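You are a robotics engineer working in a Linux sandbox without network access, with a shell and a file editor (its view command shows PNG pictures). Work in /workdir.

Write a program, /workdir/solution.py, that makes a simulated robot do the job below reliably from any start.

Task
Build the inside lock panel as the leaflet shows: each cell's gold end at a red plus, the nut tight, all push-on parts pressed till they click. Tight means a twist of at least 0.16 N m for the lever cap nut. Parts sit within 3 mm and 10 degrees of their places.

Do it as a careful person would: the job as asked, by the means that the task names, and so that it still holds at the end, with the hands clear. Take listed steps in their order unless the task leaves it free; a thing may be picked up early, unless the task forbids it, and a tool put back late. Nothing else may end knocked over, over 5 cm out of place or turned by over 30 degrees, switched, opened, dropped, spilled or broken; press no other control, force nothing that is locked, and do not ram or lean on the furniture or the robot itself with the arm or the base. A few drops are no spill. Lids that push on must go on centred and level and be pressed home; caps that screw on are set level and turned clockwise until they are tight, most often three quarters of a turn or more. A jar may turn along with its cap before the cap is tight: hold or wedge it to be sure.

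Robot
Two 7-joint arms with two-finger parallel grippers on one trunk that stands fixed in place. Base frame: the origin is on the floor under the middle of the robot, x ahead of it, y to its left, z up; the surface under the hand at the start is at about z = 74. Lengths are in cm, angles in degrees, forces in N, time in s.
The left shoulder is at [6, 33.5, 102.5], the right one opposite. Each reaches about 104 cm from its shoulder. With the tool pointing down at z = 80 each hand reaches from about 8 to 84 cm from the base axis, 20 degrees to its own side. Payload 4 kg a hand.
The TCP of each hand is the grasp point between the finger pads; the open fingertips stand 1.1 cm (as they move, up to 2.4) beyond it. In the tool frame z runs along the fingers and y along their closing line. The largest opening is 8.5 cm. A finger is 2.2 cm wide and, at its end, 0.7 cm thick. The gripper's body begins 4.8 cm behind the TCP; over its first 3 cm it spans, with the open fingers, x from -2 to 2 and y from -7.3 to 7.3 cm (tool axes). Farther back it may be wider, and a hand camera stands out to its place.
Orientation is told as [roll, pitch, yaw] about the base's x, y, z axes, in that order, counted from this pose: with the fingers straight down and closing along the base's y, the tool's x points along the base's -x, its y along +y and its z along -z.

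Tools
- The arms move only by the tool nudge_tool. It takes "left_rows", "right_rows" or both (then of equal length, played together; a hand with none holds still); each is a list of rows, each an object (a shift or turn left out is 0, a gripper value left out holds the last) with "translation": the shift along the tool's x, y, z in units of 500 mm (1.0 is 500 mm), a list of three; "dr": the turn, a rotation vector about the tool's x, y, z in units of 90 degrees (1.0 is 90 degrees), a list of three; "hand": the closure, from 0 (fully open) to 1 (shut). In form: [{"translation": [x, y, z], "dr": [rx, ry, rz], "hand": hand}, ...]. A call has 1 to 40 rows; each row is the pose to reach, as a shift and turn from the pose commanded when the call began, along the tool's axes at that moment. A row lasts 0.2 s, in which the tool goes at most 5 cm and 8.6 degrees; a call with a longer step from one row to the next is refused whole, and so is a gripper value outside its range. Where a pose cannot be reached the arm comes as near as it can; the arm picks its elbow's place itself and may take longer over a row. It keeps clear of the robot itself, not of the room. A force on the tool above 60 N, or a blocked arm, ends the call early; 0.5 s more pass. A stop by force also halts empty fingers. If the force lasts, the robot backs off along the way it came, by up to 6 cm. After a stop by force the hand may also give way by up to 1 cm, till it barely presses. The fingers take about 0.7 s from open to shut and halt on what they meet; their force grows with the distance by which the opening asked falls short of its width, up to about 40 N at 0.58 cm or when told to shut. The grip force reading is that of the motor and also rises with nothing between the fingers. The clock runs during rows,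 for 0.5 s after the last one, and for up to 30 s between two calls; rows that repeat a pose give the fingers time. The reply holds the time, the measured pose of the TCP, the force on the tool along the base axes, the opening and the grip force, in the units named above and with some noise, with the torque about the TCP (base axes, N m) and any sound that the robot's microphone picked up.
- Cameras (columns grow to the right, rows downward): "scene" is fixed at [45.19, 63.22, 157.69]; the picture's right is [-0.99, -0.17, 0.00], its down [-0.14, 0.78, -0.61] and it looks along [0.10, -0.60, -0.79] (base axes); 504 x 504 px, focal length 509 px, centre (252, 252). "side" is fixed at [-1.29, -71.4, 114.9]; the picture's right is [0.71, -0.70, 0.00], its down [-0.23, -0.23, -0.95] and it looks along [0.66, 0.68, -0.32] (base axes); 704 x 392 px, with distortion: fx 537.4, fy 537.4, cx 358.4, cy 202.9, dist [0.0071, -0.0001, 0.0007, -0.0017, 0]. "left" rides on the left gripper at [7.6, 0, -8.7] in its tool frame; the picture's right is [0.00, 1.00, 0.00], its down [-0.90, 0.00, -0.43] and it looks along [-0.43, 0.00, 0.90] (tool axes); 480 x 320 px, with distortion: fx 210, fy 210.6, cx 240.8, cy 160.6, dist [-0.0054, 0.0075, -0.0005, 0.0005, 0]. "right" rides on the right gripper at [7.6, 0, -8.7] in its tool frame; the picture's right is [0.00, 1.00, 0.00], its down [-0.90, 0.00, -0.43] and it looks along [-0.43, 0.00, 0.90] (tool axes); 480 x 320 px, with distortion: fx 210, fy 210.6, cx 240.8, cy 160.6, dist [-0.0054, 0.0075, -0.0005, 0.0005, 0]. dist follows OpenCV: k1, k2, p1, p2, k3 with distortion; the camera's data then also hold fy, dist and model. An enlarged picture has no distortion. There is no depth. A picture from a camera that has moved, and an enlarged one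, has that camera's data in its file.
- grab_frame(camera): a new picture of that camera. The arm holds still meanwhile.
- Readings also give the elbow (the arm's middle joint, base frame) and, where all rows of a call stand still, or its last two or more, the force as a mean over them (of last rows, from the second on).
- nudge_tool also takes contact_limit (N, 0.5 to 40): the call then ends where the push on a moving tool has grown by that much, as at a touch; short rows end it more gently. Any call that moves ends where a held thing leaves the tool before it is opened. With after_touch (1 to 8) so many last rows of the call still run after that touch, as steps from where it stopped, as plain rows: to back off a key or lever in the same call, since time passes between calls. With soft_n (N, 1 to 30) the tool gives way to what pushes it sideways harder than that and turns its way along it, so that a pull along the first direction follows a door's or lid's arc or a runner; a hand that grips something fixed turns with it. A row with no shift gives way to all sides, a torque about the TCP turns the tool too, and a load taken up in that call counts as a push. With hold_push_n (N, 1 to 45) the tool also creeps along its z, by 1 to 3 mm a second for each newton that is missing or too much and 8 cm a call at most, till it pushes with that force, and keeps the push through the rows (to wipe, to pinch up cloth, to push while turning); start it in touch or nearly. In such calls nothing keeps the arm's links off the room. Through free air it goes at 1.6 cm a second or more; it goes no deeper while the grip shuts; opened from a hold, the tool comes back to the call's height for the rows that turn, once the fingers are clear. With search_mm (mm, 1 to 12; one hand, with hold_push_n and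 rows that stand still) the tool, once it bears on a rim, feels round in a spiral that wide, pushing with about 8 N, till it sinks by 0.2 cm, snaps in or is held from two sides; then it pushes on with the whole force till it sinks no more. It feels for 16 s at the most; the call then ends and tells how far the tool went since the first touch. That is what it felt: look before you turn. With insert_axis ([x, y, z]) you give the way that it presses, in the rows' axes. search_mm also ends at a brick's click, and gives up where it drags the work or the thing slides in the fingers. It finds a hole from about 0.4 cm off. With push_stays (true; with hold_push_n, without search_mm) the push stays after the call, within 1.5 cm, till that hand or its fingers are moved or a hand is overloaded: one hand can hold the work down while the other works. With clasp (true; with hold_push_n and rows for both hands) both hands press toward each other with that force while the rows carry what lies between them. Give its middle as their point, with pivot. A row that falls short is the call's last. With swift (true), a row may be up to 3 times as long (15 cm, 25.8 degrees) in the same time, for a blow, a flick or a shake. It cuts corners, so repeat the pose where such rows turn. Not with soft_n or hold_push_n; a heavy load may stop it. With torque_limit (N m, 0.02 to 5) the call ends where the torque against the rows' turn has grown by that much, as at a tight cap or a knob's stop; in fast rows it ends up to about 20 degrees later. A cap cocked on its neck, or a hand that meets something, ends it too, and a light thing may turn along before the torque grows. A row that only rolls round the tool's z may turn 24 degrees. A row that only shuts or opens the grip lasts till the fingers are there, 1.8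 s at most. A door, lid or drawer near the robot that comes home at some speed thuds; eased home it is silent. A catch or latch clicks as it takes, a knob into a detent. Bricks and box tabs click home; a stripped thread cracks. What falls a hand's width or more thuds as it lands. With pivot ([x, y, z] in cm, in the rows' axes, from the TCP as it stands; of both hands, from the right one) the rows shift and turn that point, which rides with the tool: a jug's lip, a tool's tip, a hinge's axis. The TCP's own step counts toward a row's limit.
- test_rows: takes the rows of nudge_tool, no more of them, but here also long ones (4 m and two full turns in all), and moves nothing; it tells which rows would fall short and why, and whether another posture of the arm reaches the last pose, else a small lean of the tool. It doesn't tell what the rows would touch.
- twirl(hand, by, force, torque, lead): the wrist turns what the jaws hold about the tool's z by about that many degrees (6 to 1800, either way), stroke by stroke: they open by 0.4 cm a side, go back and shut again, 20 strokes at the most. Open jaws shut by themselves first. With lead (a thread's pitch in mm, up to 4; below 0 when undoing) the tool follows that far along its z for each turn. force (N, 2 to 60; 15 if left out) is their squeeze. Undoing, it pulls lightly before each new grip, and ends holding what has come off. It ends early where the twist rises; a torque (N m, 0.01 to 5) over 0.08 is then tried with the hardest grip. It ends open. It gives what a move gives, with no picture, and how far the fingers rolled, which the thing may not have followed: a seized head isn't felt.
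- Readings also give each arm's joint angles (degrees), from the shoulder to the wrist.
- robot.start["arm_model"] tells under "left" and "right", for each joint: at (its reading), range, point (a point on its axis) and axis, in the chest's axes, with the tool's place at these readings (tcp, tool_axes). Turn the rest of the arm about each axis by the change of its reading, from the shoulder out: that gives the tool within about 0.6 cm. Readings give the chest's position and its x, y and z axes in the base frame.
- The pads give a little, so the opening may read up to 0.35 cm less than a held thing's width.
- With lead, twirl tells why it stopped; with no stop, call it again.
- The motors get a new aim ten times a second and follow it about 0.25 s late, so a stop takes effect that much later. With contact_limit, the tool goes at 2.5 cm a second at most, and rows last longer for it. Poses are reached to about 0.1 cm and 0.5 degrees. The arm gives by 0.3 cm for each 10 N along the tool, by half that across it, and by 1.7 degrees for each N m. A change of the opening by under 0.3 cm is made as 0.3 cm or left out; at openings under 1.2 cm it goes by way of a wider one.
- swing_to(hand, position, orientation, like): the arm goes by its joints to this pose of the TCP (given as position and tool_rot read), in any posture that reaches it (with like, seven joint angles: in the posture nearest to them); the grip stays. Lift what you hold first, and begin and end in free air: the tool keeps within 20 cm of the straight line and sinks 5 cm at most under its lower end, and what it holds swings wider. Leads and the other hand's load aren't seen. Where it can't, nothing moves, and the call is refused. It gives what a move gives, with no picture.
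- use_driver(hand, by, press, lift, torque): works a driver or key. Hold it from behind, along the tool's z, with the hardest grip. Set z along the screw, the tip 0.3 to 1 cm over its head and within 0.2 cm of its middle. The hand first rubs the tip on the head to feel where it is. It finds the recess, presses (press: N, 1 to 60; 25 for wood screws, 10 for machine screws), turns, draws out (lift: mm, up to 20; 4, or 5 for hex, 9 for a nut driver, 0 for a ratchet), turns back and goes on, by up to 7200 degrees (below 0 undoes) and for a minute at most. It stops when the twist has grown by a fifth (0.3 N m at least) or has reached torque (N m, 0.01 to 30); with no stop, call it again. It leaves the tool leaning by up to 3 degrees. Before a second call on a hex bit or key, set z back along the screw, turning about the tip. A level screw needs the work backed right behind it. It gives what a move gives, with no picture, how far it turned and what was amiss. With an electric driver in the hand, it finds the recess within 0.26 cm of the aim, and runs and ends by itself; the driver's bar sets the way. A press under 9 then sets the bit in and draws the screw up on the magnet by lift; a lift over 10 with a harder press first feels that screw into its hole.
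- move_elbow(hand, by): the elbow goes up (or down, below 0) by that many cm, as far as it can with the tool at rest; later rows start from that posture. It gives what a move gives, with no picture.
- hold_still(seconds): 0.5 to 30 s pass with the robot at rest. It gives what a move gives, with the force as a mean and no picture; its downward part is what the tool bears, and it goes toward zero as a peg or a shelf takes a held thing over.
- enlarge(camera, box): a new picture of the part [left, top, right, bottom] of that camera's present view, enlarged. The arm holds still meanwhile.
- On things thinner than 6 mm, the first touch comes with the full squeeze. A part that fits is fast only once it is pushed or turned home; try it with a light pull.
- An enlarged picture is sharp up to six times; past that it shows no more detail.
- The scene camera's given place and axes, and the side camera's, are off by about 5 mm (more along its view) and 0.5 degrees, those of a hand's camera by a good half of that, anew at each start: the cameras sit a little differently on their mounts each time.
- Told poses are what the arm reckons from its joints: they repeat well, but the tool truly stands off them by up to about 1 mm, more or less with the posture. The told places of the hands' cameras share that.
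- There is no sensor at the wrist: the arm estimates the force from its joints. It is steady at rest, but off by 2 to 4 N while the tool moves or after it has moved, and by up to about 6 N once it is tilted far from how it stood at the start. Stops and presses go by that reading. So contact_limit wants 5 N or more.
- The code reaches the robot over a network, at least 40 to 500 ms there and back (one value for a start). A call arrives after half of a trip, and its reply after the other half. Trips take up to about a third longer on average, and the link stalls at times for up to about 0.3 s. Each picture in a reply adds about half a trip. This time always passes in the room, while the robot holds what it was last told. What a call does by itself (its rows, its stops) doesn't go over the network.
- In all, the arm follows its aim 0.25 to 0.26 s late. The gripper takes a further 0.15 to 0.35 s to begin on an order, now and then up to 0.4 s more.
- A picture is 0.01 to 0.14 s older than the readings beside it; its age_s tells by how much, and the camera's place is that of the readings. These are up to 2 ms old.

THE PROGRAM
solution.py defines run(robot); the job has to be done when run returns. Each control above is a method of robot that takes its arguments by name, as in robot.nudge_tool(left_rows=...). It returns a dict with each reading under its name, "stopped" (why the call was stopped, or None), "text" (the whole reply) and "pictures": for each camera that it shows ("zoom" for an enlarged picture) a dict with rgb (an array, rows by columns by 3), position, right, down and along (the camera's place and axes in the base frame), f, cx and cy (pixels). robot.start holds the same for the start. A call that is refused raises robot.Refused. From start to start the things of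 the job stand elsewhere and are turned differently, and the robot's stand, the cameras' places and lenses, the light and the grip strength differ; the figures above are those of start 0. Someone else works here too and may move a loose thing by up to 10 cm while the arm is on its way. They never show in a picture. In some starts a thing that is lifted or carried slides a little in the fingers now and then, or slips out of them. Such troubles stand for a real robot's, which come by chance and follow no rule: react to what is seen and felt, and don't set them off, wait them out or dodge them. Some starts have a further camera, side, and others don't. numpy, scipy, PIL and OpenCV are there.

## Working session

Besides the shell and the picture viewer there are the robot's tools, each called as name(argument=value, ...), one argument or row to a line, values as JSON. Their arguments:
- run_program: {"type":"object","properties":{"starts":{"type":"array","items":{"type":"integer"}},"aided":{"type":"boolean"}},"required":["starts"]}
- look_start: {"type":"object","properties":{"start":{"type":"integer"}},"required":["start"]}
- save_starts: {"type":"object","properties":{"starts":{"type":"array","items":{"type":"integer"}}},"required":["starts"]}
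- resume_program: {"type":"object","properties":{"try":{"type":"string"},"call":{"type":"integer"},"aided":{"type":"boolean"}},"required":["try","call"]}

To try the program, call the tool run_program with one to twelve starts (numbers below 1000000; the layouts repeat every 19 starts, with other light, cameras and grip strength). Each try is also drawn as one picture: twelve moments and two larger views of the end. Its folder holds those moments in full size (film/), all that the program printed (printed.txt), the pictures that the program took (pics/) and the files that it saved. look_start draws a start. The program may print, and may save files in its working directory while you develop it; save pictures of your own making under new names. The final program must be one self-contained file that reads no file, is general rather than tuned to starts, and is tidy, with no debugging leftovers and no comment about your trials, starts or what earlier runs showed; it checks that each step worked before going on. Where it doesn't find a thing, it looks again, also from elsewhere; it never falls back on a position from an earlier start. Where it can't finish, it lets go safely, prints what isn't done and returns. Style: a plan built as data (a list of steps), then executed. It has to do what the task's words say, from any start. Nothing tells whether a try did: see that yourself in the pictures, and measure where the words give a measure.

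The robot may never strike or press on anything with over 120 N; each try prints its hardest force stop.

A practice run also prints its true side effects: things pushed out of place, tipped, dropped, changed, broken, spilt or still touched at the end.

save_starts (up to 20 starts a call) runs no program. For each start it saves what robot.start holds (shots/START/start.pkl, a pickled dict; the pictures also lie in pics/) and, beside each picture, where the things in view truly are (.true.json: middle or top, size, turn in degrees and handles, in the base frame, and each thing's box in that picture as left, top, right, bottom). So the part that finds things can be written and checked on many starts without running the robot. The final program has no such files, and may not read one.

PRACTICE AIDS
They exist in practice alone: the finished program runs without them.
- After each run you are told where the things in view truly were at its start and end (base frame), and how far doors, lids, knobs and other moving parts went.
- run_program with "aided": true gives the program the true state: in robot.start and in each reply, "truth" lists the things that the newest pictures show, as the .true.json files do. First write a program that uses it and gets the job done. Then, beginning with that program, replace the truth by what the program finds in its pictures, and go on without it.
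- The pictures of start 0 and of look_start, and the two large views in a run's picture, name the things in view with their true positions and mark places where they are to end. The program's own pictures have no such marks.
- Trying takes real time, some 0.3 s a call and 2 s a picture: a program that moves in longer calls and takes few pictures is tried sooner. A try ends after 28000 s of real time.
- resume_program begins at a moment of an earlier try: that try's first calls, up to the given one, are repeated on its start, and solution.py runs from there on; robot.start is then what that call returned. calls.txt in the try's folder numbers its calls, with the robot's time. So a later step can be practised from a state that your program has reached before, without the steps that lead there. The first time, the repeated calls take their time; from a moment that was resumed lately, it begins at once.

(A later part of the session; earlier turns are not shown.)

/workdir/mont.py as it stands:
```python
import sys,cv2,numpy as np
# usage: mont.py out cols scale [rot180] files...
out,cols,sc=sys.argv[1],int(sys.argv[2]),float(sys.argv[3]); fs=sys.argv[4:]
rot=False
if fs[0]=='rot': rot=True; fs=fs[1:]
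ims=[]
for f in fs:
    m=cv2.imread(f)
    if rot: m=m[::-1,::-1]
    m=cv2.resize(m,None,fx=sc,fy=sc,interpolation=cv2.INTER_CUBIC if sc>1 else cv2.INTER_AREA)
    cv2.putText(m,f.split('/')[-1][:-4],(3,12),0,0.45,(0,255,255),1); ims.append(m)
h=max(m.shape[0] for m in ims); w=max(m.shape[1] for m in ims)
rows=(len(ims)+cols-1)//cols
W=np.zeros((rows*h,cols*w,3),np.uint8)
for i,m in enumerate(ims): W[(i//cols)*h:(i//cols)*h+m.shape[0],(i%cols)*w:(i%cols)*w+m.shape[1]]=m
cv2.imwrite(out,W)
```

View /workdir/view/m.png

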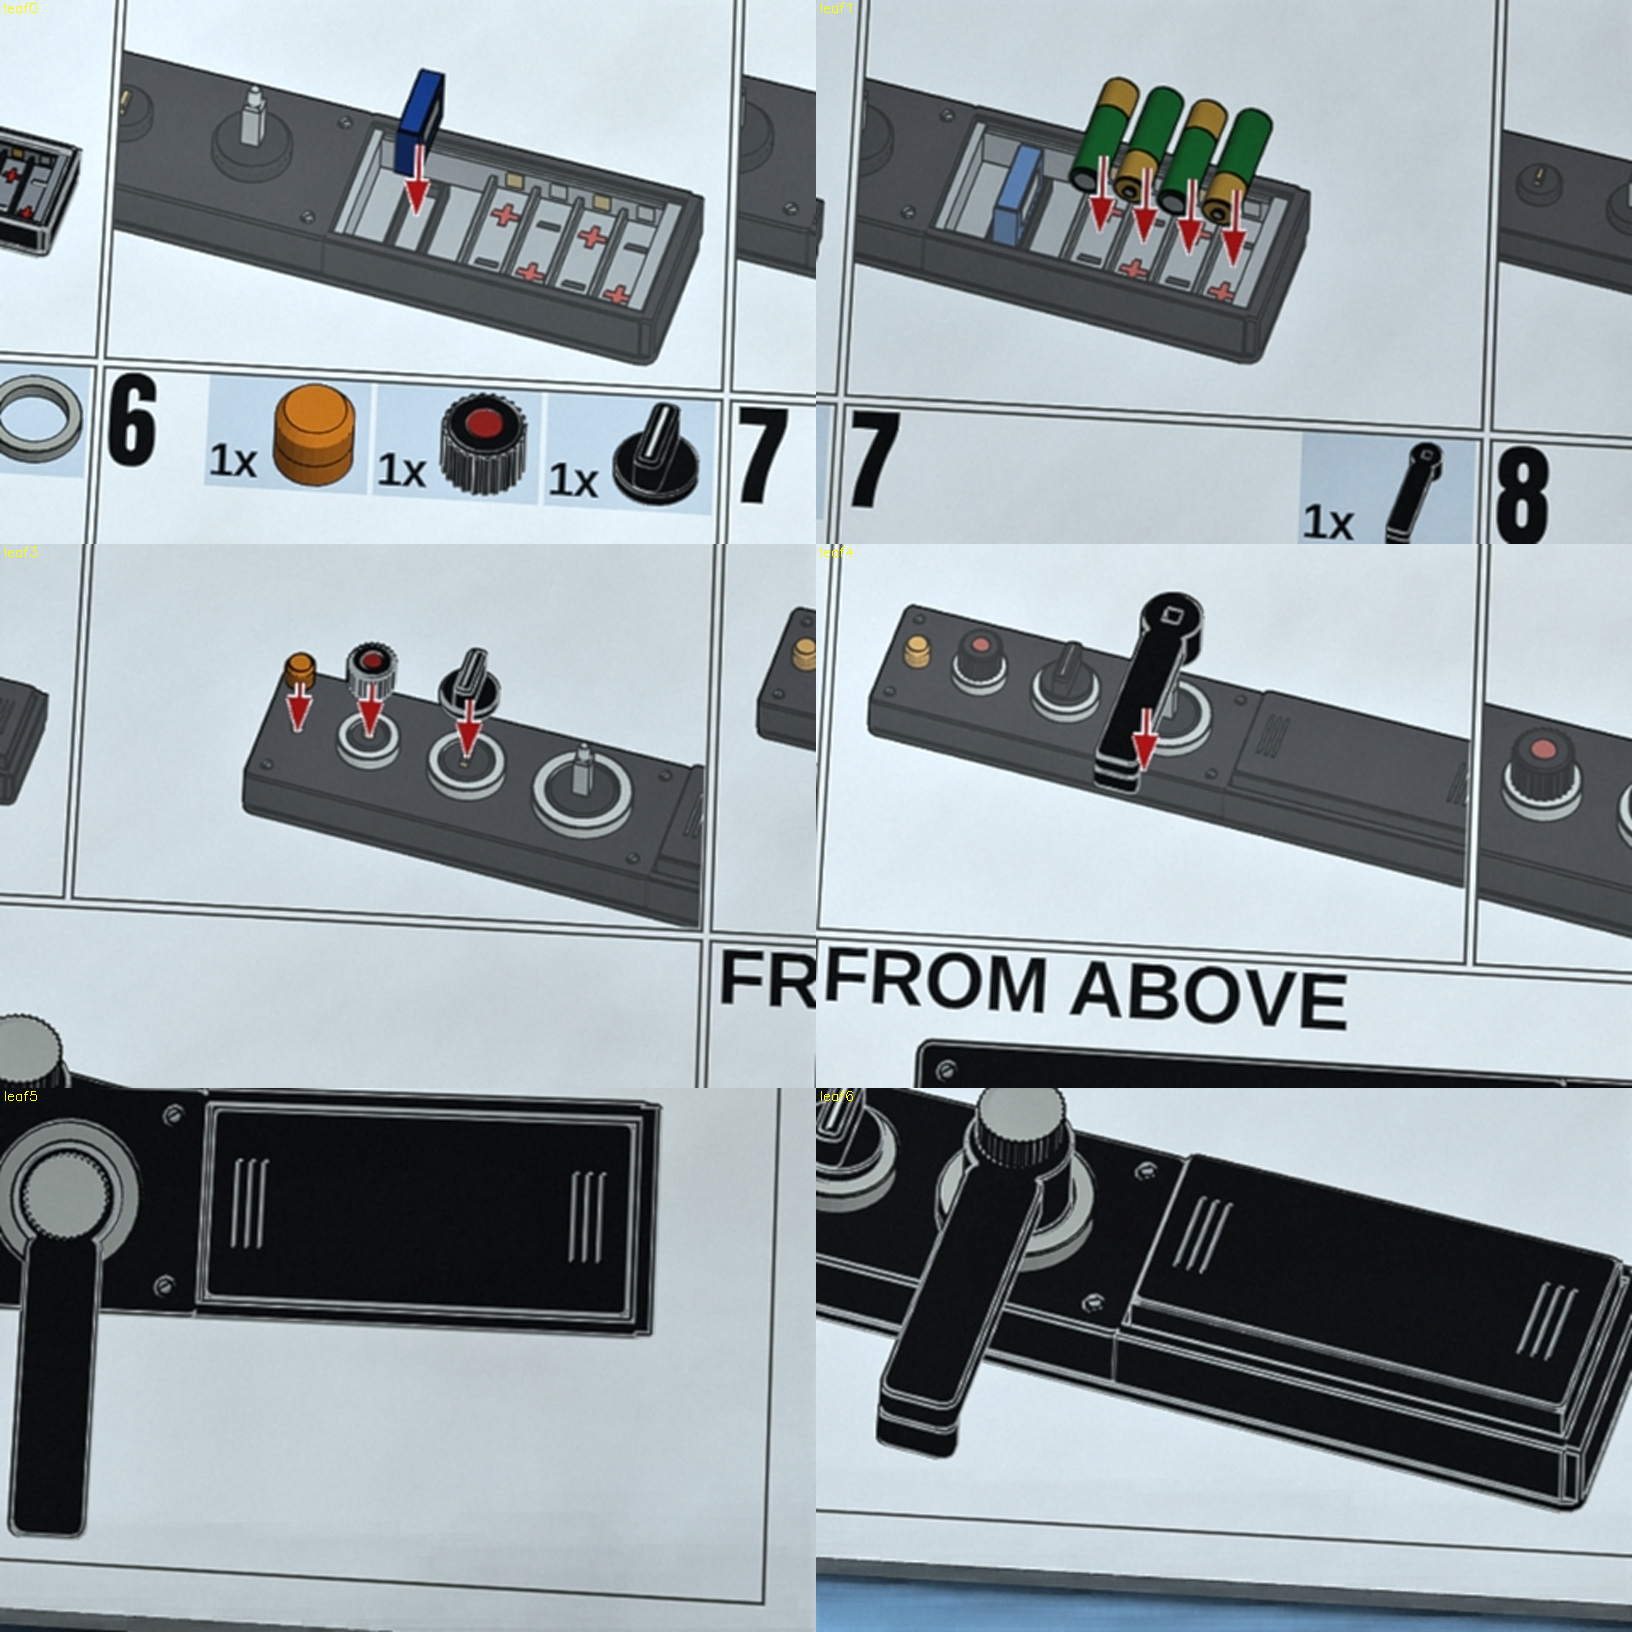

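View /workdir/view/m2.png

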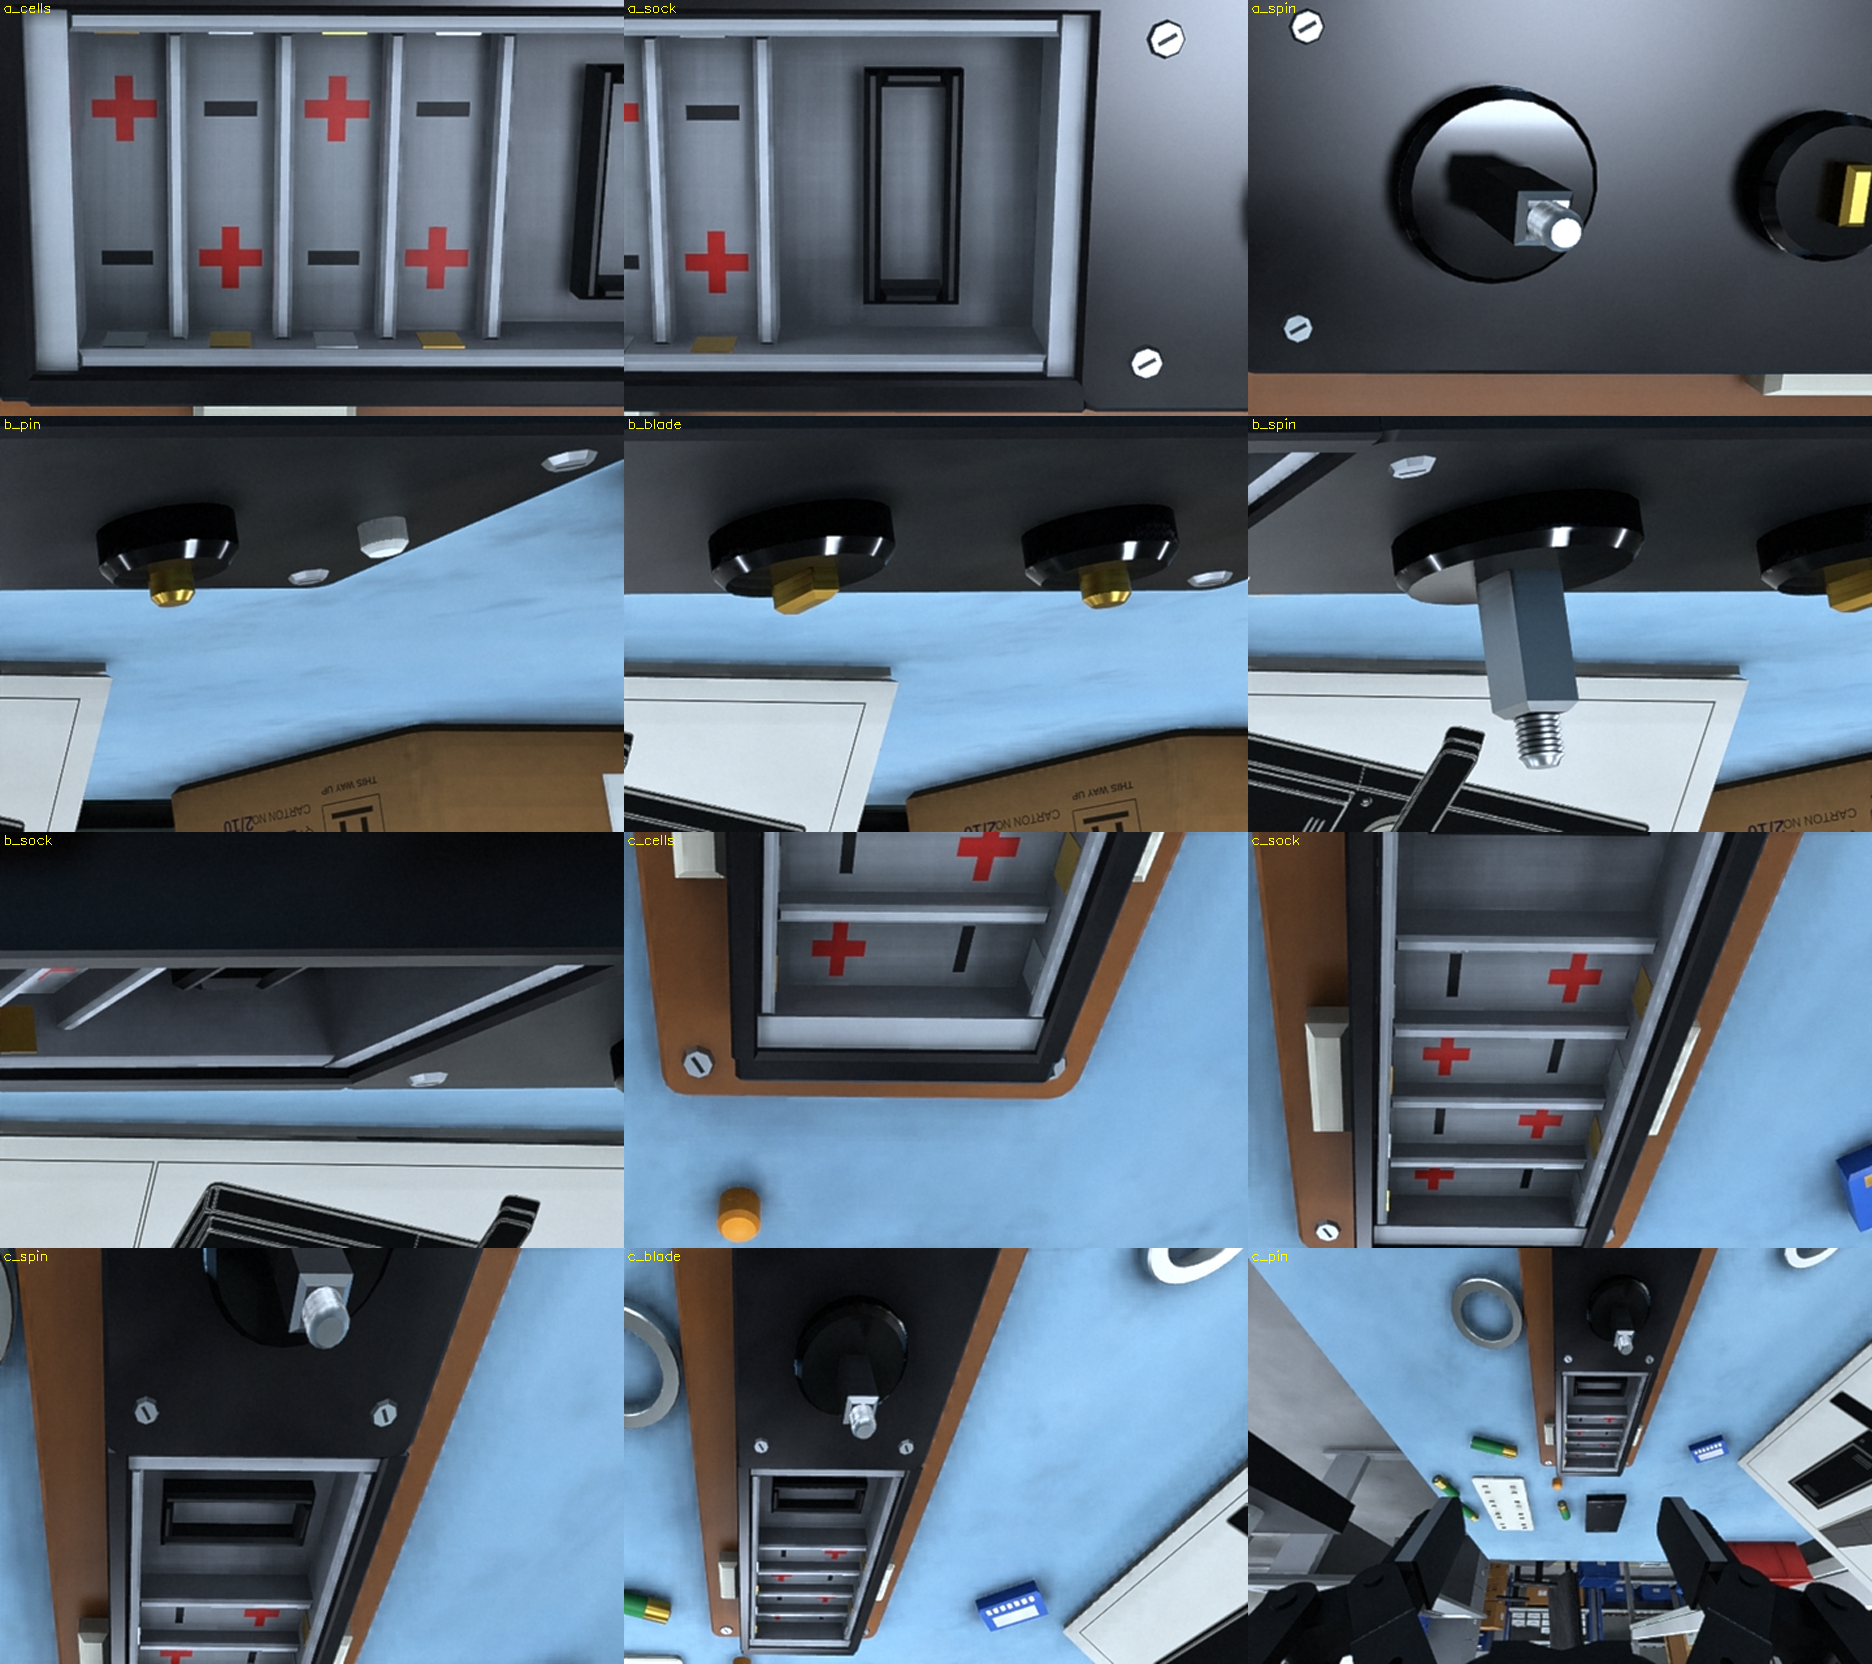

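```bash
cd /workdir; cat > ba0.py <<'E'
import numpy as np,cv2,pickle,glob,os
from scipy.optimize import least_squares
from scipy.spatial.transform import Rotation as Rot
fs=sorted(glob.glob('runs/003_start0/[a-e]_*.pkl'))+sorted(glob.glob('runs/002_start0/panz*.pkl'))
pics={os.path.basename(f)[:-4]:pickle.load(open(f,'rb')) for f in fs}
def cam(pic,c):
    R=np.stack([pic['right'],pic['down'],pic['along']],1); u,_,vt=np.linalg.svd(R); R=u@vt
    return pic['position']+R@c[:3],R@Rot.from_rotvec(c[3:6]).as_matrix()
def proj(pic,c,P):
    p,R=cam(pic,c); d=(np.atleast_2d(P)-p)@R
    return np.stack([pic['cx']+pic['f']*d[:,0]/d[:,2],pic['cy']+pic['f']*d[:,1]/d[:,2]],-1),d[:,2]
def ray(pic,c,uv):
    p,R=cam(pic,c); d=R@np.array([(uv[0]-pic['cx'])/pic['f'],(uv[1]-pic['cy'])/pic['f'],1]); return p,d/np.linalg.norm(d)
def onz(pic,c,uv,z):
    p,d=ray(pic,c,uv); return p+d*(z-p[2])/d[2]
if __name__=='__main__':
    c0=np.zeros(6)
    for k,p in pics.items():
        im=p['rgb'].astype(float); red=(im[...,0]>1.6*im[...,1])&(im[...,0]>1.5*im[...,2])&(im[...,0]>60)&(im[...,2]>0.8*im[...,1])
        n,l,st,ce=cv2.connectedComponentsWithStats(red.astype(np.uint8))
        print(k,[(np.round(onz(p,c0,ce[i],75.5),2)[:2].tolist(),int(st[i,4])) for i in range(1,n) if st[i,4]>60])
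E
python3 ba0.py; R=runs/003_start0;  python3 mont.py view/m2.png 3 1.3 $R/d_*.png $R/e_*.png $R/a_blade.png $R/a_pin.png $R/b_cells.png
```

```text
a_blade []
a_cells [([62.43, -14.71], 1129), ([62.43, -11.01], 1127), ([65.09, -12.87], 1067), ([65.09, -9.17], 1028)]
a_pin []
a_sock [([62.38, -10.66], 144), ([65.03, -9.26], 1083)]
a_spin []
b_blade []
b_cells [([65.82, -12.62], 126)]
b_pin []
b_sock []
b_spin []
c_blade []
c_cells [([65.27, -12.74], 960), ([62.62, -14.51], 812)]
c_pin [([110.1, -56.61], 1409)]
c_sock [([65.26, -9.09], 718), ([62.61, -10.95], 518), ([65.25, -12.82], 384), ([62.6, -14.67], 280)]
c_spin [([65.23, -9.24], 203), ([62.6, -11.11], 137)]
d_blade []
d_cells [([65.43, -12.43], 1083), ([62.79, -10.54], 745), ([62.77, -13.88], 95)]
d_pin []
d_sock [([65.42, -8.84], 1162), ([65.4, -12.56], 1209), ([62.76, -10.69], 922)]
d_spin []
e_cells []
e_sock []
e_spin []
panz-10 [([62.43, -14.75], 237), ([62.43, -11.06], 225), ([65.08, -12.9], 200), ([65.1, -9.22], 205)]
panz0 [([62.43, -11.22], 229), ([65.07, -9.38], 193)]
panz10 []
```

View /workdir/view/m2.png

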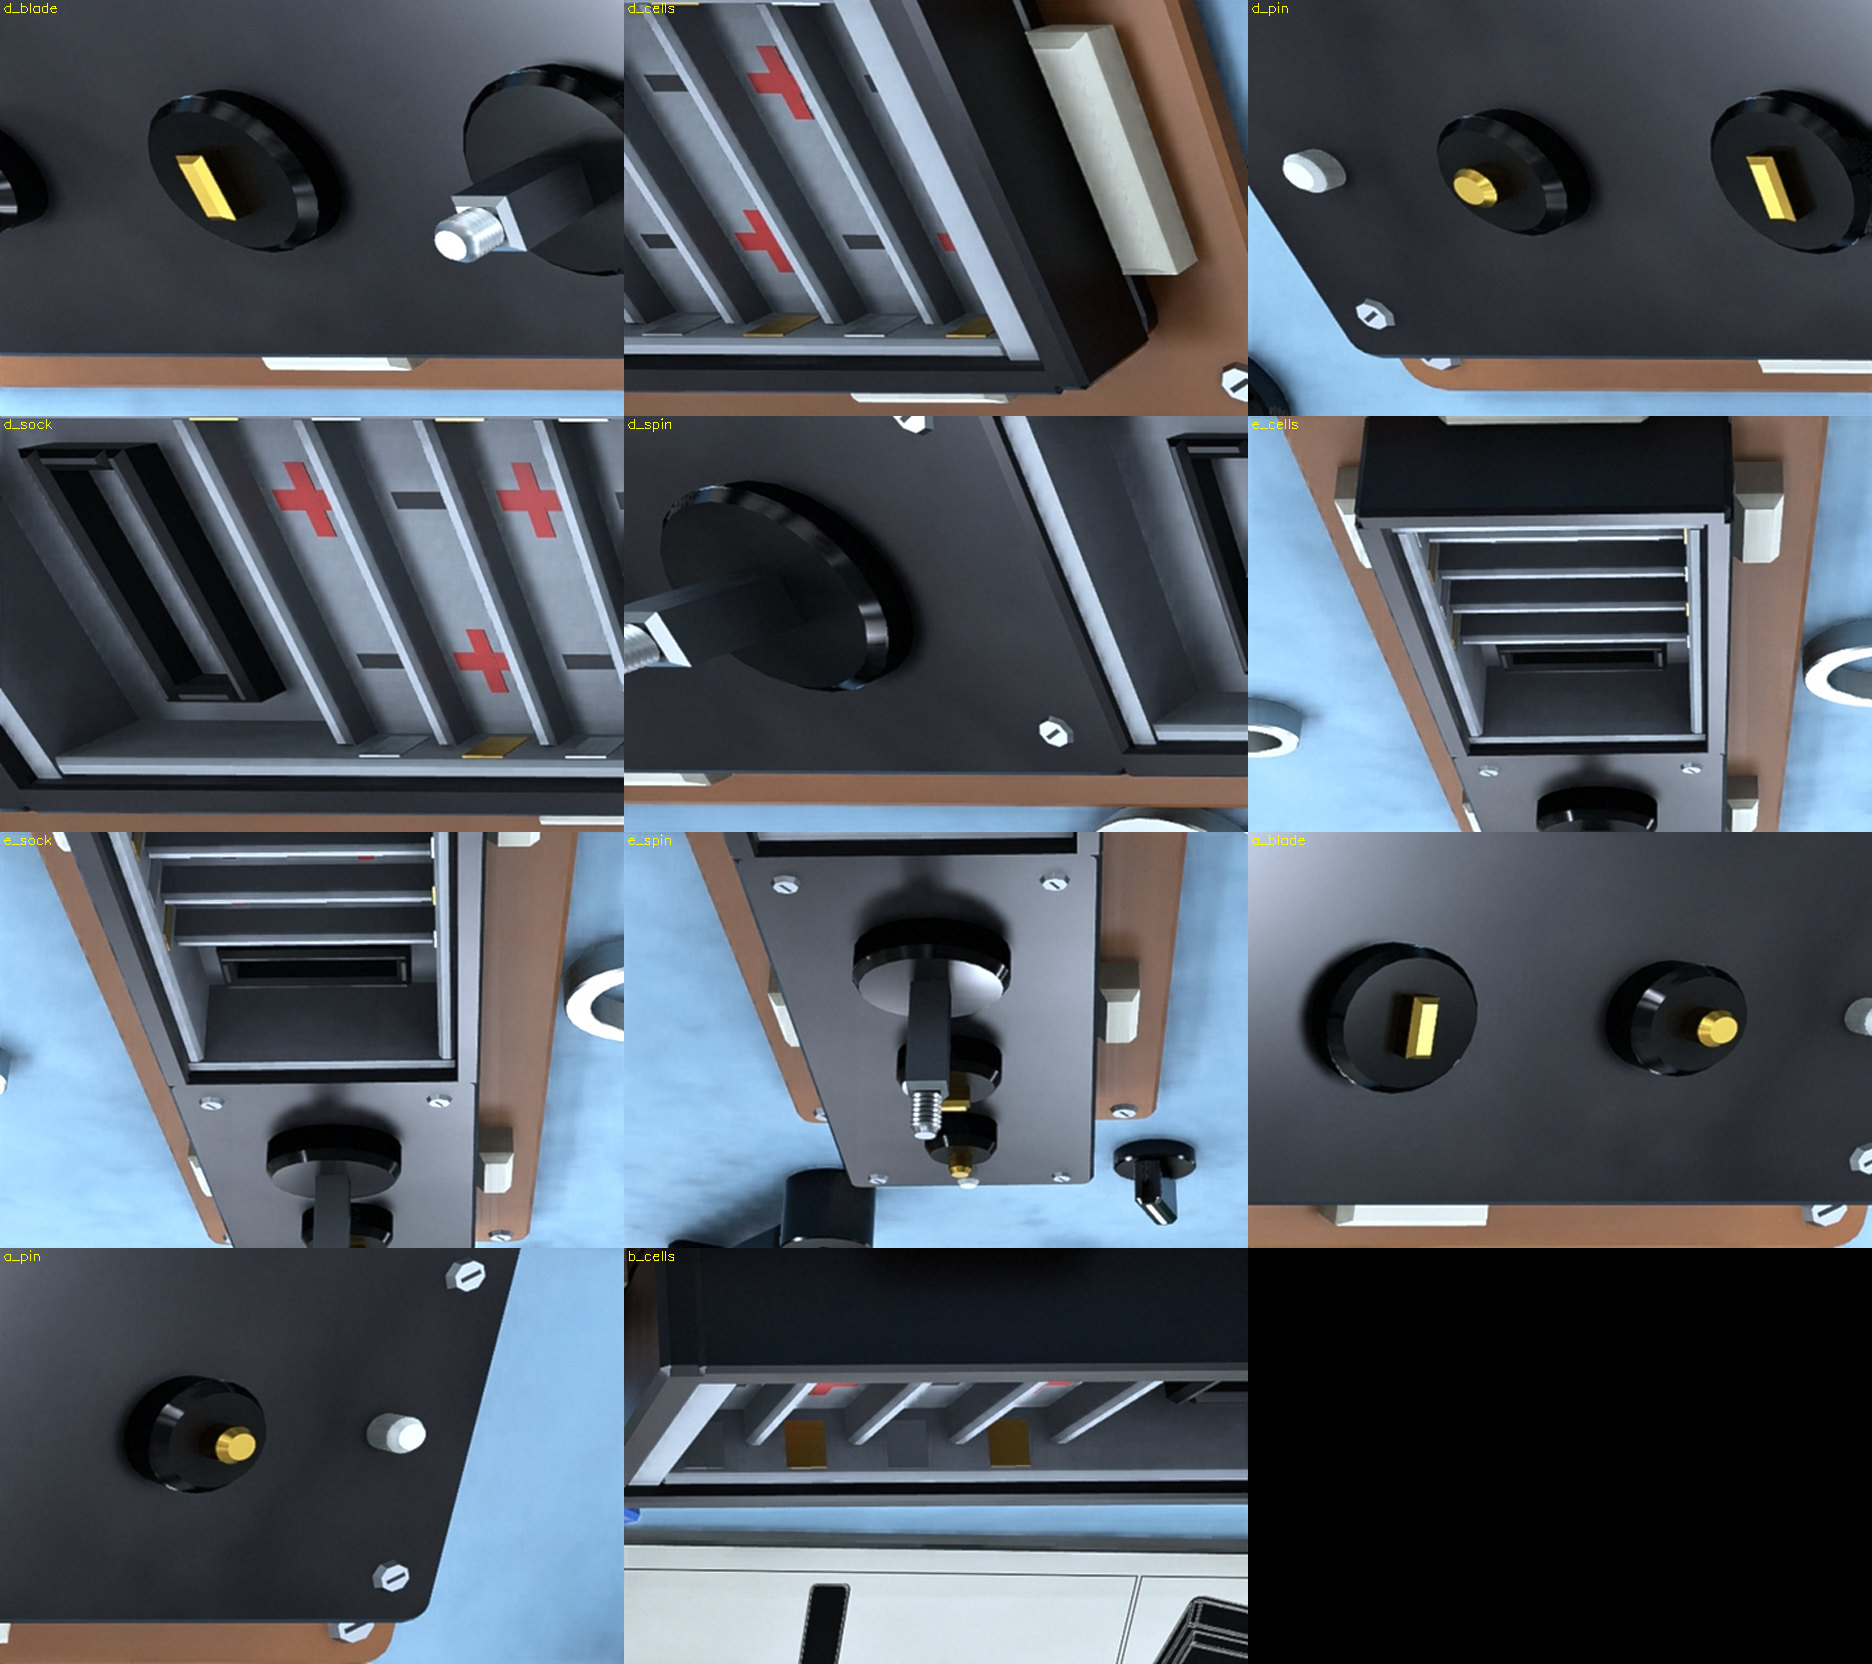

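```bash
cd /workdir; cat > ba1.py <<'E'
from ba0 import *
def t(x,y): return ((x%624+.5)/1.3-.5,(y%416+.5)/1.3-.5)
obs=[('a_sock','S1',1166,38),('a_sock','S2',1147,363),('a_spin','S1',1307,27),('a_spin','S2',1298,328),('a_spin','stud',1566,232),
('b_pin','S3',570,461),('b_pin','S4',309,578),('b_pin','led',384,547),('b_pin','pin',173,599),('b_blade','pin',1107,600),('b_blade','S4',1211,579),
('b_spin','S1',1413,468),('b_spin','stud',1543,763),('b_sock','S2',428,1080),('c_spin','S1',147,1412),('c_spin','S2',385,1415),('c_spin','stud',326,1330),
('c_blade','S1',761,1447),('c_blade','S2',906,1447),('c_blade','stud',863,1428),
('d_blade','stud',454,241),('d_blade','blade',203,187),('d_pin','led',1301,169),('d_pin','pin',1472,187),('d_pin','blade',1769,188),('d_pin','S3',1373,315),
('d_spin','S1',1053,732),('e_cells','S2',1488,772),('e_cells','S1',1691,769),('e_sock','S2',211,1104),('e_sock','S1',440,1102),
('e_spin','S2',785,886),('e_spin','S1',1055,883),('e_spin','stud',925,1133),('e_spin','S4',877,1180),('e_spin','S3',1061,1178),('e_spin','pin',960,1172),
('a_blade','blade',1425,1027),('a_blade','pin',1721,1028),('a_pin','pin',239,1445),('a_pin','led',408,1435),('a_pin','S3',470,1275),('a_pin','S4',394,1578)]
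obs=[(a,b,np.array(t(x,y))) for a,b,x,y in obs]
c0=np.zeros(6)
for k in ['a_cells','a_sock','c_cells','c_sock','panz-10','panz0','d_sock']:
    p=pics[k]
    im=p['rgb'].astype(float); red=(im[...,0]>1.6*im[...,1])&(im[...,0]>1.5*im[...,2])&(im[...,0]>60)&(im[...,2]>0.8*im[...,1])
    n,l,st,ce=cv2.connectedComponentsWithStats(red.astype(np.uint8))
    for i in range(1,n):
        if st[i,4]<150 or st[i,0]==0 or st[i,1]==0: continue
        P=onz(p,c0,ce[i],75.5); j=int(round((P[1]+14.7)/1.85))
        if k=='d_sock' and j!=1: continue
        if k=='c_sock' and j<2: continue
        obs.append((k,f'P{j}',ce[i]))
names=sorted({o[1] for o in obs})
X0=[np.mean([onz(pics[a],c0,uv,77) for a,b,uv in obs if b==n],0) for n in names]
def res(x):
    c=x[:6]; X=x[6:].reshape(-1,3); r=[]
    for a,b,uv in obs:
        q,z=proj(pics[a],c,X[names.index(b)]); r+=list((q[0]-uv)*z[0]/pics[a]['f'])
    return np.array(r+list(c[:3]*0.03)+list(c[3:]*2))
s=least_squares(res,np.r_[c0,np.ravel(X0)],loss='soft_l1',f_scale=0.03)
C=s.x[:6]
if __name__=='__main__':
    print(C[:3],np.degrees(C[3:]))
    for n,X in zip(names,s.x[6:].reshape(-1,3)): print(n,np.round(X,3))
    r=res(s.x)[:-6].reshape(-1,2)
    print('rms',np.sqrt((r**2).mean()))
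    for o,e in zip(obs,r):
        if np.hypot(*e)>0.04: print(o[:2],np.round(e,3))
E
python3 ba1.py
```

```text
[-0.00488089  0.28768458  0.16216144] [ 0.23474246  0.09360626 -0.11123385]
P0 [ 62.612 -14.66   75.772]
P1 [ 65.191 -12.818  75.912]
P2 [ 62.594 -11.024  75.835]
P3 [65.201 -9.206 75.803]
S1 [61.298 -1.982 77.49 ]
S2 [66.511 -1.972 77.481]
S3 [61.296 15.836 77.488]
S4 [66.554 15.877 77.46 ]
blade [63.891  6.825 78.654]
led [63.932 15.15  77.821]
pin [63.905 11.621 78.668]
stud [63.884  1.221 81.275]
rms 0.016018149782940135
('c_blade', 'stud') [0.024 0.041]
('a_pin', 'S3') [-0.039 -0.013]
('panz-10', 'P1') [-0.006  0.046]
```

```bash
cd /workdir; cat > tri.py <<'E'
from ba1 import *
def tri(name,*o):
    A=np.zeros((3,3)); b=np.zeros(3); L=[]
    for k,x,y in o:
        p,d=ray(pics[k],C,t(x,y)); M=np.eye(3)-np.outer(d,d); A+=M; b+=M@p; L.append((p,M))
    X=np.linalg.solve(A,b); print(name,np.round(X,2),[round(float(np.linalg.norm(M@(X-p))),2) for p,M in L])
def oz(name,k,z,*pts): print(name,[np.round(onz(pics[k],C,t(x,y),z),2)[:2].tolist() for x,y in pts])
if __name__=='__main__':
    tri('sock x- y-',('a_sock',864,67),('d_sock',254,702),('c_spin',164,1545))
    tri('sock x- y+',('a_sock',964,68),('d_sock',168,700))
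    tri('sock x+ y+',('a_sock',959,303),('d_sock',20,451))
    tri('sock x+ y-',('a_sock',864,303),('d_sock',121,451),('c_spin',306,1545))
    tri('div4 end x+',('a_sock',769,342),('b_cells',1060,1442),('c_sock',1655,945))
    tri('div1 end x+',('a_cells',179,337),('b_cells',751,1443),('c_cells',1048,915))
    tri('contact top x+ slot1',('a_cells',230,345),('b_cells',806,1466))
    tri('contact bot x+ slot1',('a_cells',231,332),('b_cells',805,1421))
    tri('ledge x+ y- inner',('a_cells',79,370),('c_cells',1046,1020))
    tri('ledge x+ y- outer',('a_cells',37,370),('c_cells',1037,1049))
    tri('ledge x+ y+ outer',('a_sock',1074,376),('c_spin',376,1459))
    tri('ledge x- y+ outer',('a_sock',1091,16),('c_spin',131,1457))
    tri('sq corner',('a_spin',1518,191),('b_spin',1527,699))
    oz('boss1 chamfer','a_spin',78.05,(1500,86),(1495,283),(1597,180),(1400,190))
    oz('boss2','a_blade',78.05,(1395,943),(1395,1093),(1477,1015))
    oz('boss3','a_blade',78.05,(1685,961),(1685,1076),(1747,1020))
    oz('blade','a_blade',78.55,(1411,996),(1439,996),(1406,1058),(1435,1058))
    oz('pin','a_pin',78.55,(235,1427),(235,1464))
    oz('led','a_pin',77.72,(403,1417),(403,1454))
    oz('sq','a_spin',80.3,(1518,191),(1573,191),(1516,246))
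    oz('sock inner','a_sock',76.5,(882,86),(944,86),(882,299),(942,299))
    oz('panel edge','a_spin',77.35,(1500,373))
    oz('bay rim','a_sock',77.35,(1099,10),(1083,384))
    oz('bay rim','a_cells',77.35,(25,380),(18,10),(2,398))
E
python3 tri.py; R=runs/003_start0;  python3 mont.py view/m2.png 2 2 $R/a_sock.png $R/d_sock.png $R/b_cells.png $R/e_sock.png
```

```text
sock x- y- [61.88 -6.58 75.95] [0.07, 0.02, 0.09]
sock x- y+ [61.84 -4.93 75.86] [0.01, 0.01]
sock x+ y+ [65.89 -4.93 75.87] [0.01, 0.01]
sock x+ y- [65.94 -6.57 75.89] [0.05, 0.05, 0.09]
div4 end x+ [66.47 -8.26 76.48] [0.04, 0.04, 0.0]
div1 end x+ [ 66.51 -13.75  76.44] [0.02, 0.05, 0.02]
contact top x+ slot1 [ 66.51 -12.84  76.9 ] [0.0, 0.0]
contact bot x+ slot1 [ 66.52 -12.81  76.06] [0.01, 0.01]
ledge x+ y- inner [ 66.87 -15.37  77.19] [0.01, 0.01]
ledge x+ y- outer [ 66.94 -16.1   77.03] [0.03, 0.03]
ledge x+ y+ outer [66.74 -3.11 77.3 ] [0.04, 0.04]
ledge x- y+ outer [60.97 -3.12 77.31] [0.02, 0.02]
sq corner [63.51  0.83 80.35] [0.02, 0.02]
boss1 chamfer [[62.22, 1.11], [65.53, 1.26], [63.76, 2.83], [63.94, -0.43]]
boss2 [[62.61, 6.48], [65.14, 6.83], [63.8, 8.01]]
boss3 [[62.9, 11.32], [64.84, 11.71], [63.88, 12.56]]
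blade [[63.4, 6.58], [63.4, 7.03], [64.42, 6.64], [64.42, 7.12]]
pin [[63.65, 11.62], [64.25, 11.74]]
led [[63.63, 15.1], [64.27, 15.26]]
sq [[63.53, 0.83], [63.53, 1.63], [64.35, 0.86]]
sock inner [[62.09, -6.32], [62.08, -5.31], [65.67, -6.29], [65.67, -5.27]]
panel edge [[67.39, 1.68]]
bay rim [[60.86, -3.01], [66.9, -2.96]]
bay rim [[66.98, -16.26], [60.98, -16.12], [67.3, -16.65]]
```

View /workdir/view/m2.png

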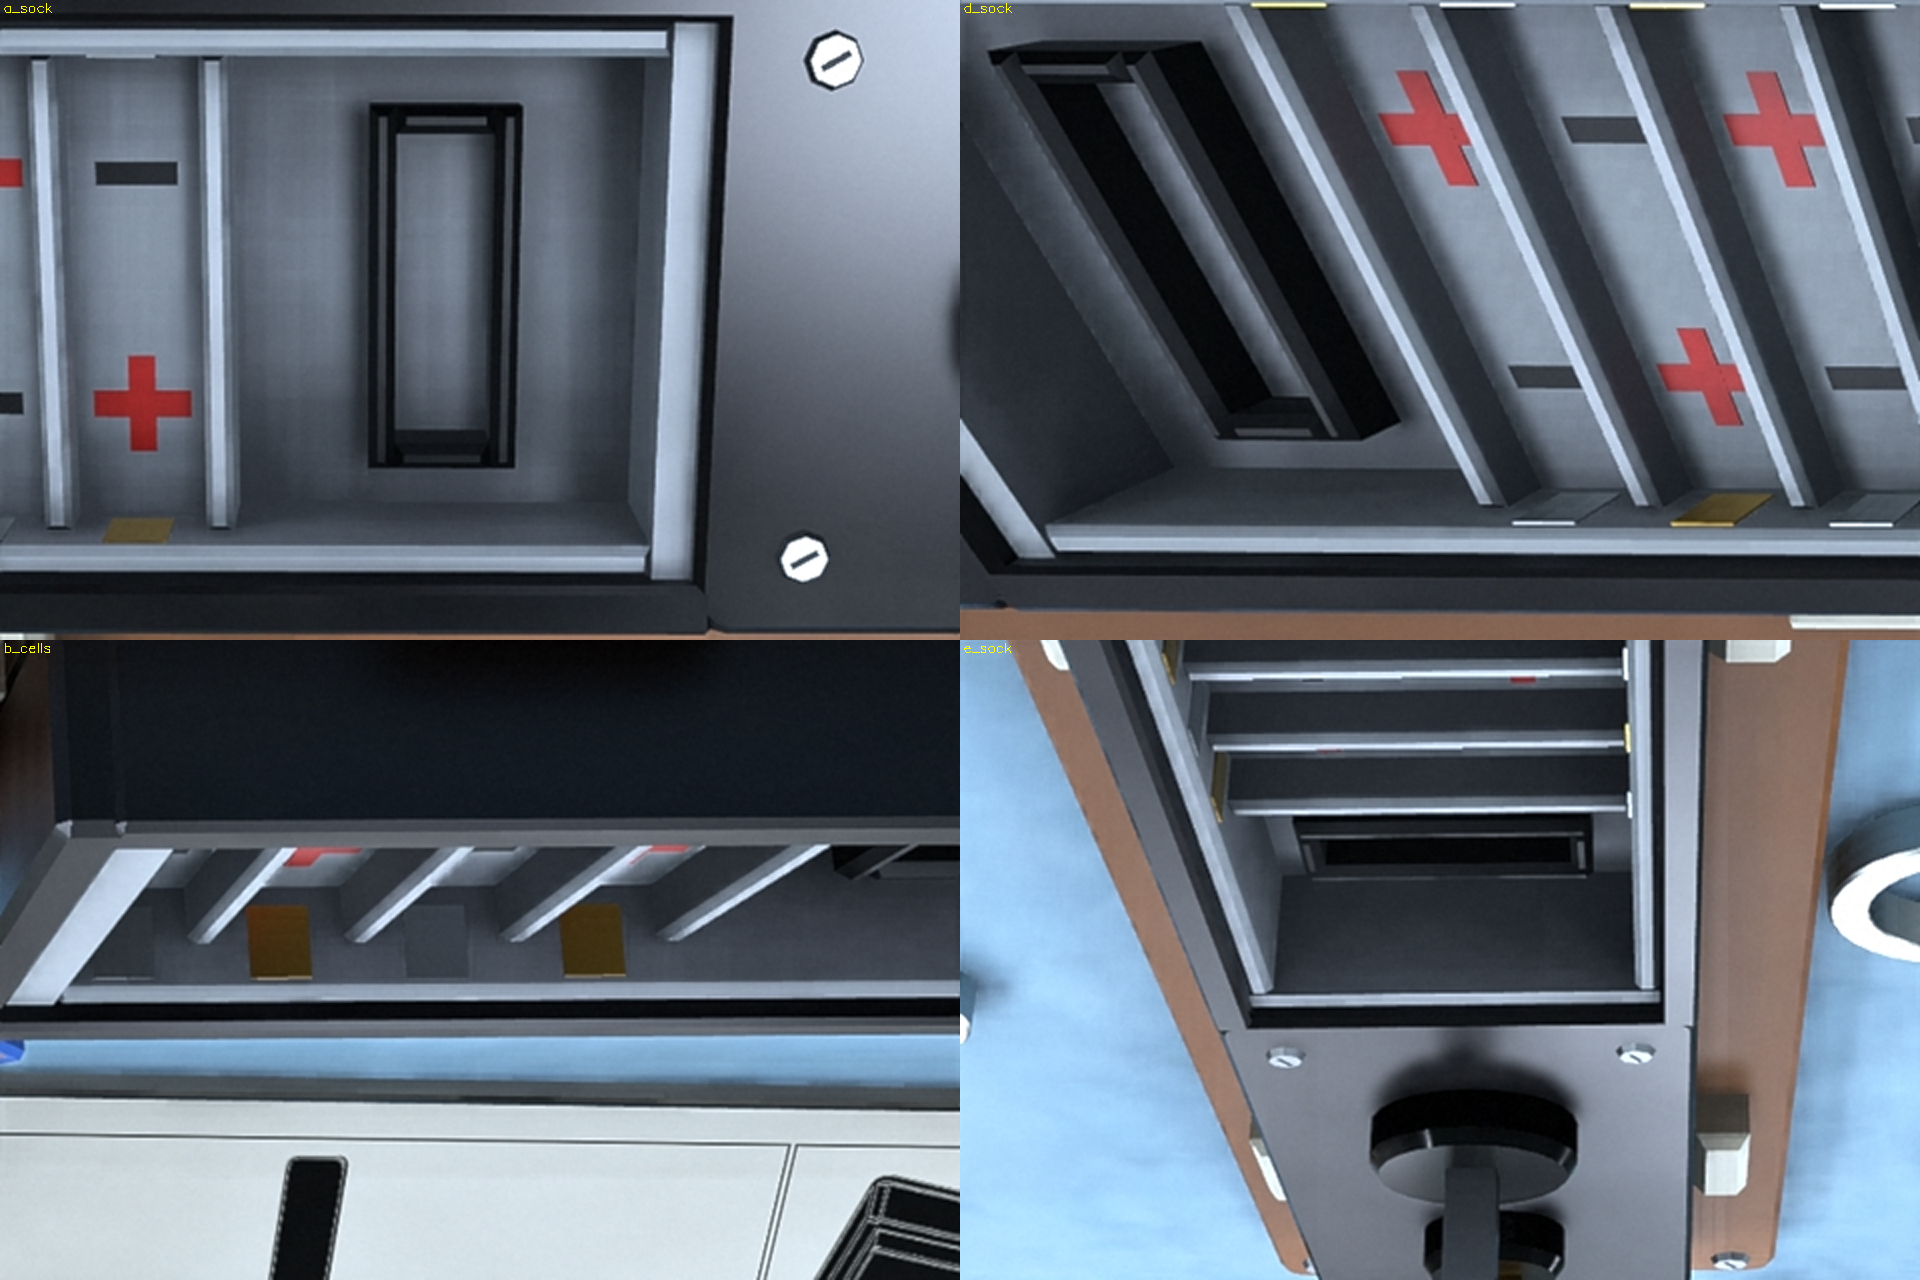

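```bash
cd /workdir; cat > lib1.py <<'E'
import numpy as np, cv2, pickle, json
from scipy.spatial.transform import Rotation as Rot
R0=np.diag([-1.,1,-1])
def rpy(r,p,y): return Rot.from_euler('xyz',[r,p,y],degrees=True).as_matrix()@R0
def to_rpy(R): return Rot.from_matrix(R@R0.T).as_euler('xyz',degrees=True)
def wrap(a): return (a+180)%360-180
CAM=np.array([7.6,0,-8.7]); ALONG=np.array([-0.43,0,0.903])
SH={'left':np.array([6,33.5]),'right':np.array([6,-33.5])}
def split(R):
    "R = lean * Rz(yaw) * R0"
    z=R[:,2]; ax=np.cross([0,0,-1.],z); s=np.linalg.norm(ax)
    lean=ax/s*np.arctan2(s,-z[2]) if s>1e-9 else np.zeros(3)
    M=Rot.from_rotvec(-lean).as_matrix()@R@R0
    return lean,np.degrees(np.arctan2(M[1,0],M[0,0]))
class Bot:
    def __init__(s,robot): s.r=robot; s.last=robot.start
    def pose(s,h): return np.array(s.last[h+'_position'],float),rpy(*s.last[h+'_tool_rot'])
    def rows(s,h,p,R,step=4.0,astep=7.5,hand=None,still=1):
        p0,Ra=s.pose(h); p=np.array(p,float)
        l0,y0=split(Ra); l1,y1=split(R)
        az=lambda q,M:np.degrees(np.arctan2(*((q-31*M[:,2])[:2]-SH[h])[::-1]))
        sg=1 if h=='right' else -1
        j7=s.last[h+'_joint angles'][6]; dy=wrap(y1-y0)
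        if abs(dy)>10 or np.linalg.norm(p-p0)>10:
            dy=min((dy,dy-360,dy+360),key=lambda d:abs(j7+sg*(d-wrap(az(p,R)-az(p0,Ra)))))
        n=max(1,int(np.ceil(max(np.linalg.norm(p-p0)/step,(abs(dy)+np.degrees(np.linalg.norm(l1-l0)))/astep))))
        rows=[]; prev=np.zeros(3)
        for i in range(1,n+1):
            t=i/n; M=Rot.from_rotvec(l0+(l1-l0)*t).as_matrix()@rpy(0,0,y0+dy*t)
            rows.append((p0+(p-p0)*t,M))
        return rows+[rows[-1]]*still
    def play(s,h,poses,hand=None,**kw):
        while poses:
            part,poses=poses[:20],poses[20:]
            if len(poses)==1: part+=poses; poses=[]
            p0,Ra=s.pose(h)
            rows=[{'translation':list(Ra.T@(p-p0)/50),'dr':list(Rot.from_matrix(Ra.T@M).as_rotvec(degrees=True)/90)} for p,M in part]
            if hand is not None:
                for r in rows: r['hand']=hand
            s.last=s.r.nudge_tool(**{h+'_rows':rows},**kw)
            if s.last['stopped']: print('STOP',s.last['stopped']); break
            if poses and np.linalg.norm(s.pose(h)[0]-part[-1][0])>0.8: print('SHORT'); break
        return s.last
    def move(s,h,p,R,hand=None,step=4.0,still=1,**kw): return s.play(h,s.rows(h,p,R,step=step,still=still),hand,**kw)
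    def grip(s,h,w):
        s.last=s.r.nudge_tool(**{h+'_rows':[{'hand':float(np.clip(1-w/8.5,0,1))}]*2}); return s.last
    def save(s,name,pic):
        cv2.imwrite(name+'.png',pic['rgb'][:,:,::-1]); pickle.dump(pic,open(name+'.pkl','wb'))
    def show(s,h,tag=''):
        L=s.last; print(tag,L['time_s'],L[h+'_position'],L[h+'_tool_rot'],'F',L[h+'_force'],'w',L[h+'_grip_width'],L[h+'_grip_force'],L['stopped'],[l for l in L['text'].split('\n') if not l.startswith(('left_','right_','chest','time_s'))])
def view(b,h,target,R,dist,name,span,up=12):
    a=np.radians(25.5-up); ray=R@np.array([-np.sin(a),0,np.cos(a)])
    p=np.array(target)-dist*ray-R@CAM
    b.move(h,p,R)
    return zoom(b,h,target,span,name)
def zoom(b,h,target,span,name):
    p,R=b.pose(h); d=R.T@(np.array(target)-p)-CAM
    z=d@ALONG; u=240.8+210*d[1]/z; v=160.6+210*(d@np.array([-0.903,0,-0.43]))/z
    w=max(80,min(480,210*span/z)); hh=w*2/3
    l=np.clip(u-w/2,0,480-w); t=np.clip(v-hh/2,0,320-hh)
    r=b.r.enlarge(camera=h,box=[int(l),int(t),int(l+w),int(t+hh)])
    pic=r['pictures']['zoom']; pic['tcp']=p; pic['R']=R; pic['joints']=b.last[h+'_joint angles']; pic['truth']=r.get('truth')
    b.save(name,pic); print(name,np.round(p,2),np.round(to_rpy(R),1),b.last[h+'_joint angles'])
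    return pic
E
cat lib1.py > solution.py
cat >> solution.py <<'E'
def run(robot):
    b=Bot(robot)
    b.move('right',[35,-40,105],rpy(0,0,-40))
    h='left'
    for k,t,sp in [('turn',[58.3,24.2,75],5),('button',[61.2,37.1,74.8],5),('lever',[72.3,30.4,75.2],15),('nut',[52.3,11.9,74.7],5),('med',[49.5,18.9,74.4],6)]:
        view(b,h,t,rpy(0,0,90),18+sp/2,f'{k}_top',sp,up=25.5)
        view(b,h,t,rpy(0,-45,60),19+sp/2,f'{k}_side',sp,up=5)
    b.move(h,[50,30,100],rpy(0,0,90))
    h='right'
    for k,t,sp in [('cell',[53.7,-15.4,74.7],7),('lens',[60.5,-23.4,74.6],5),('cover',[68,-33.7,74.6],15),('module',[77.2,-15.5,74.5],6),('rest',[52.5,-32,74.5],22)]:
        view(b,h,t,rpy(0,0,-150),18+sp/2,f'{k}_top',sp,up=25.5)
        view(b,h,t,rpy(0,-45,-45),19+sp/2,f'{k}_side',sp,up=5)
    b.move(h,[50,-30,100],rpy(0,0,-90))
    b.move(h,[58,-48,82],rpy(0,0,-90))
    for w in (8.5,6,4.5,3,1.5,0):
        b.grip(h,w); b.show(h,f'grip {w}')
        b.move(h,[58,-48,77.5],rpy(0,0,-90)); b.show(h,'above')
        b.move(h,[58,-48,74.5],rpy(0,0,-90),step=0.15,contact_limit=6); b.show(h,'touch')
        b.last=robot.hold_still(seconds=0.5); b.show(h,'still')
        b.move(h,[58,-48,79],rpy(0,0,-90)); b.show(h,'up')
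    b.move(h,[45,-8,92],rpy(0,0,-90))
    for w in (8.5,4,1.4):
        b.grip(h,w)
        if w==8.5: b.move('left',[45,24,104],rpy(0,-60,-90))
        zoom(b,'left',[45,-8,100],50,f'grip_a{w}')
    b.move(h,[45,-8,92],rpy(0,0,-180))
    zoom(b,'left',[45,-8,100],50,f'grip_b')
    b.move(h,[45,-8,92],rpy(0,0,-270))
    for w in (1.4,4,8.5):
        b.grip(h,w)
        zoom(b,'left',[45,-8,95],26,f'grip_c{w}')
        r=robot.grab_frame(camera='right'); b.save(f'own{w}',r['pictures']['right'])
    print(robot.test_rows(right_rows=[{'translation':[0,0,0],'dr':[0,0,2]},{'translation':[0,1,0],'dr':[0,0,2]}]))
E
```

```text
(no output)
```

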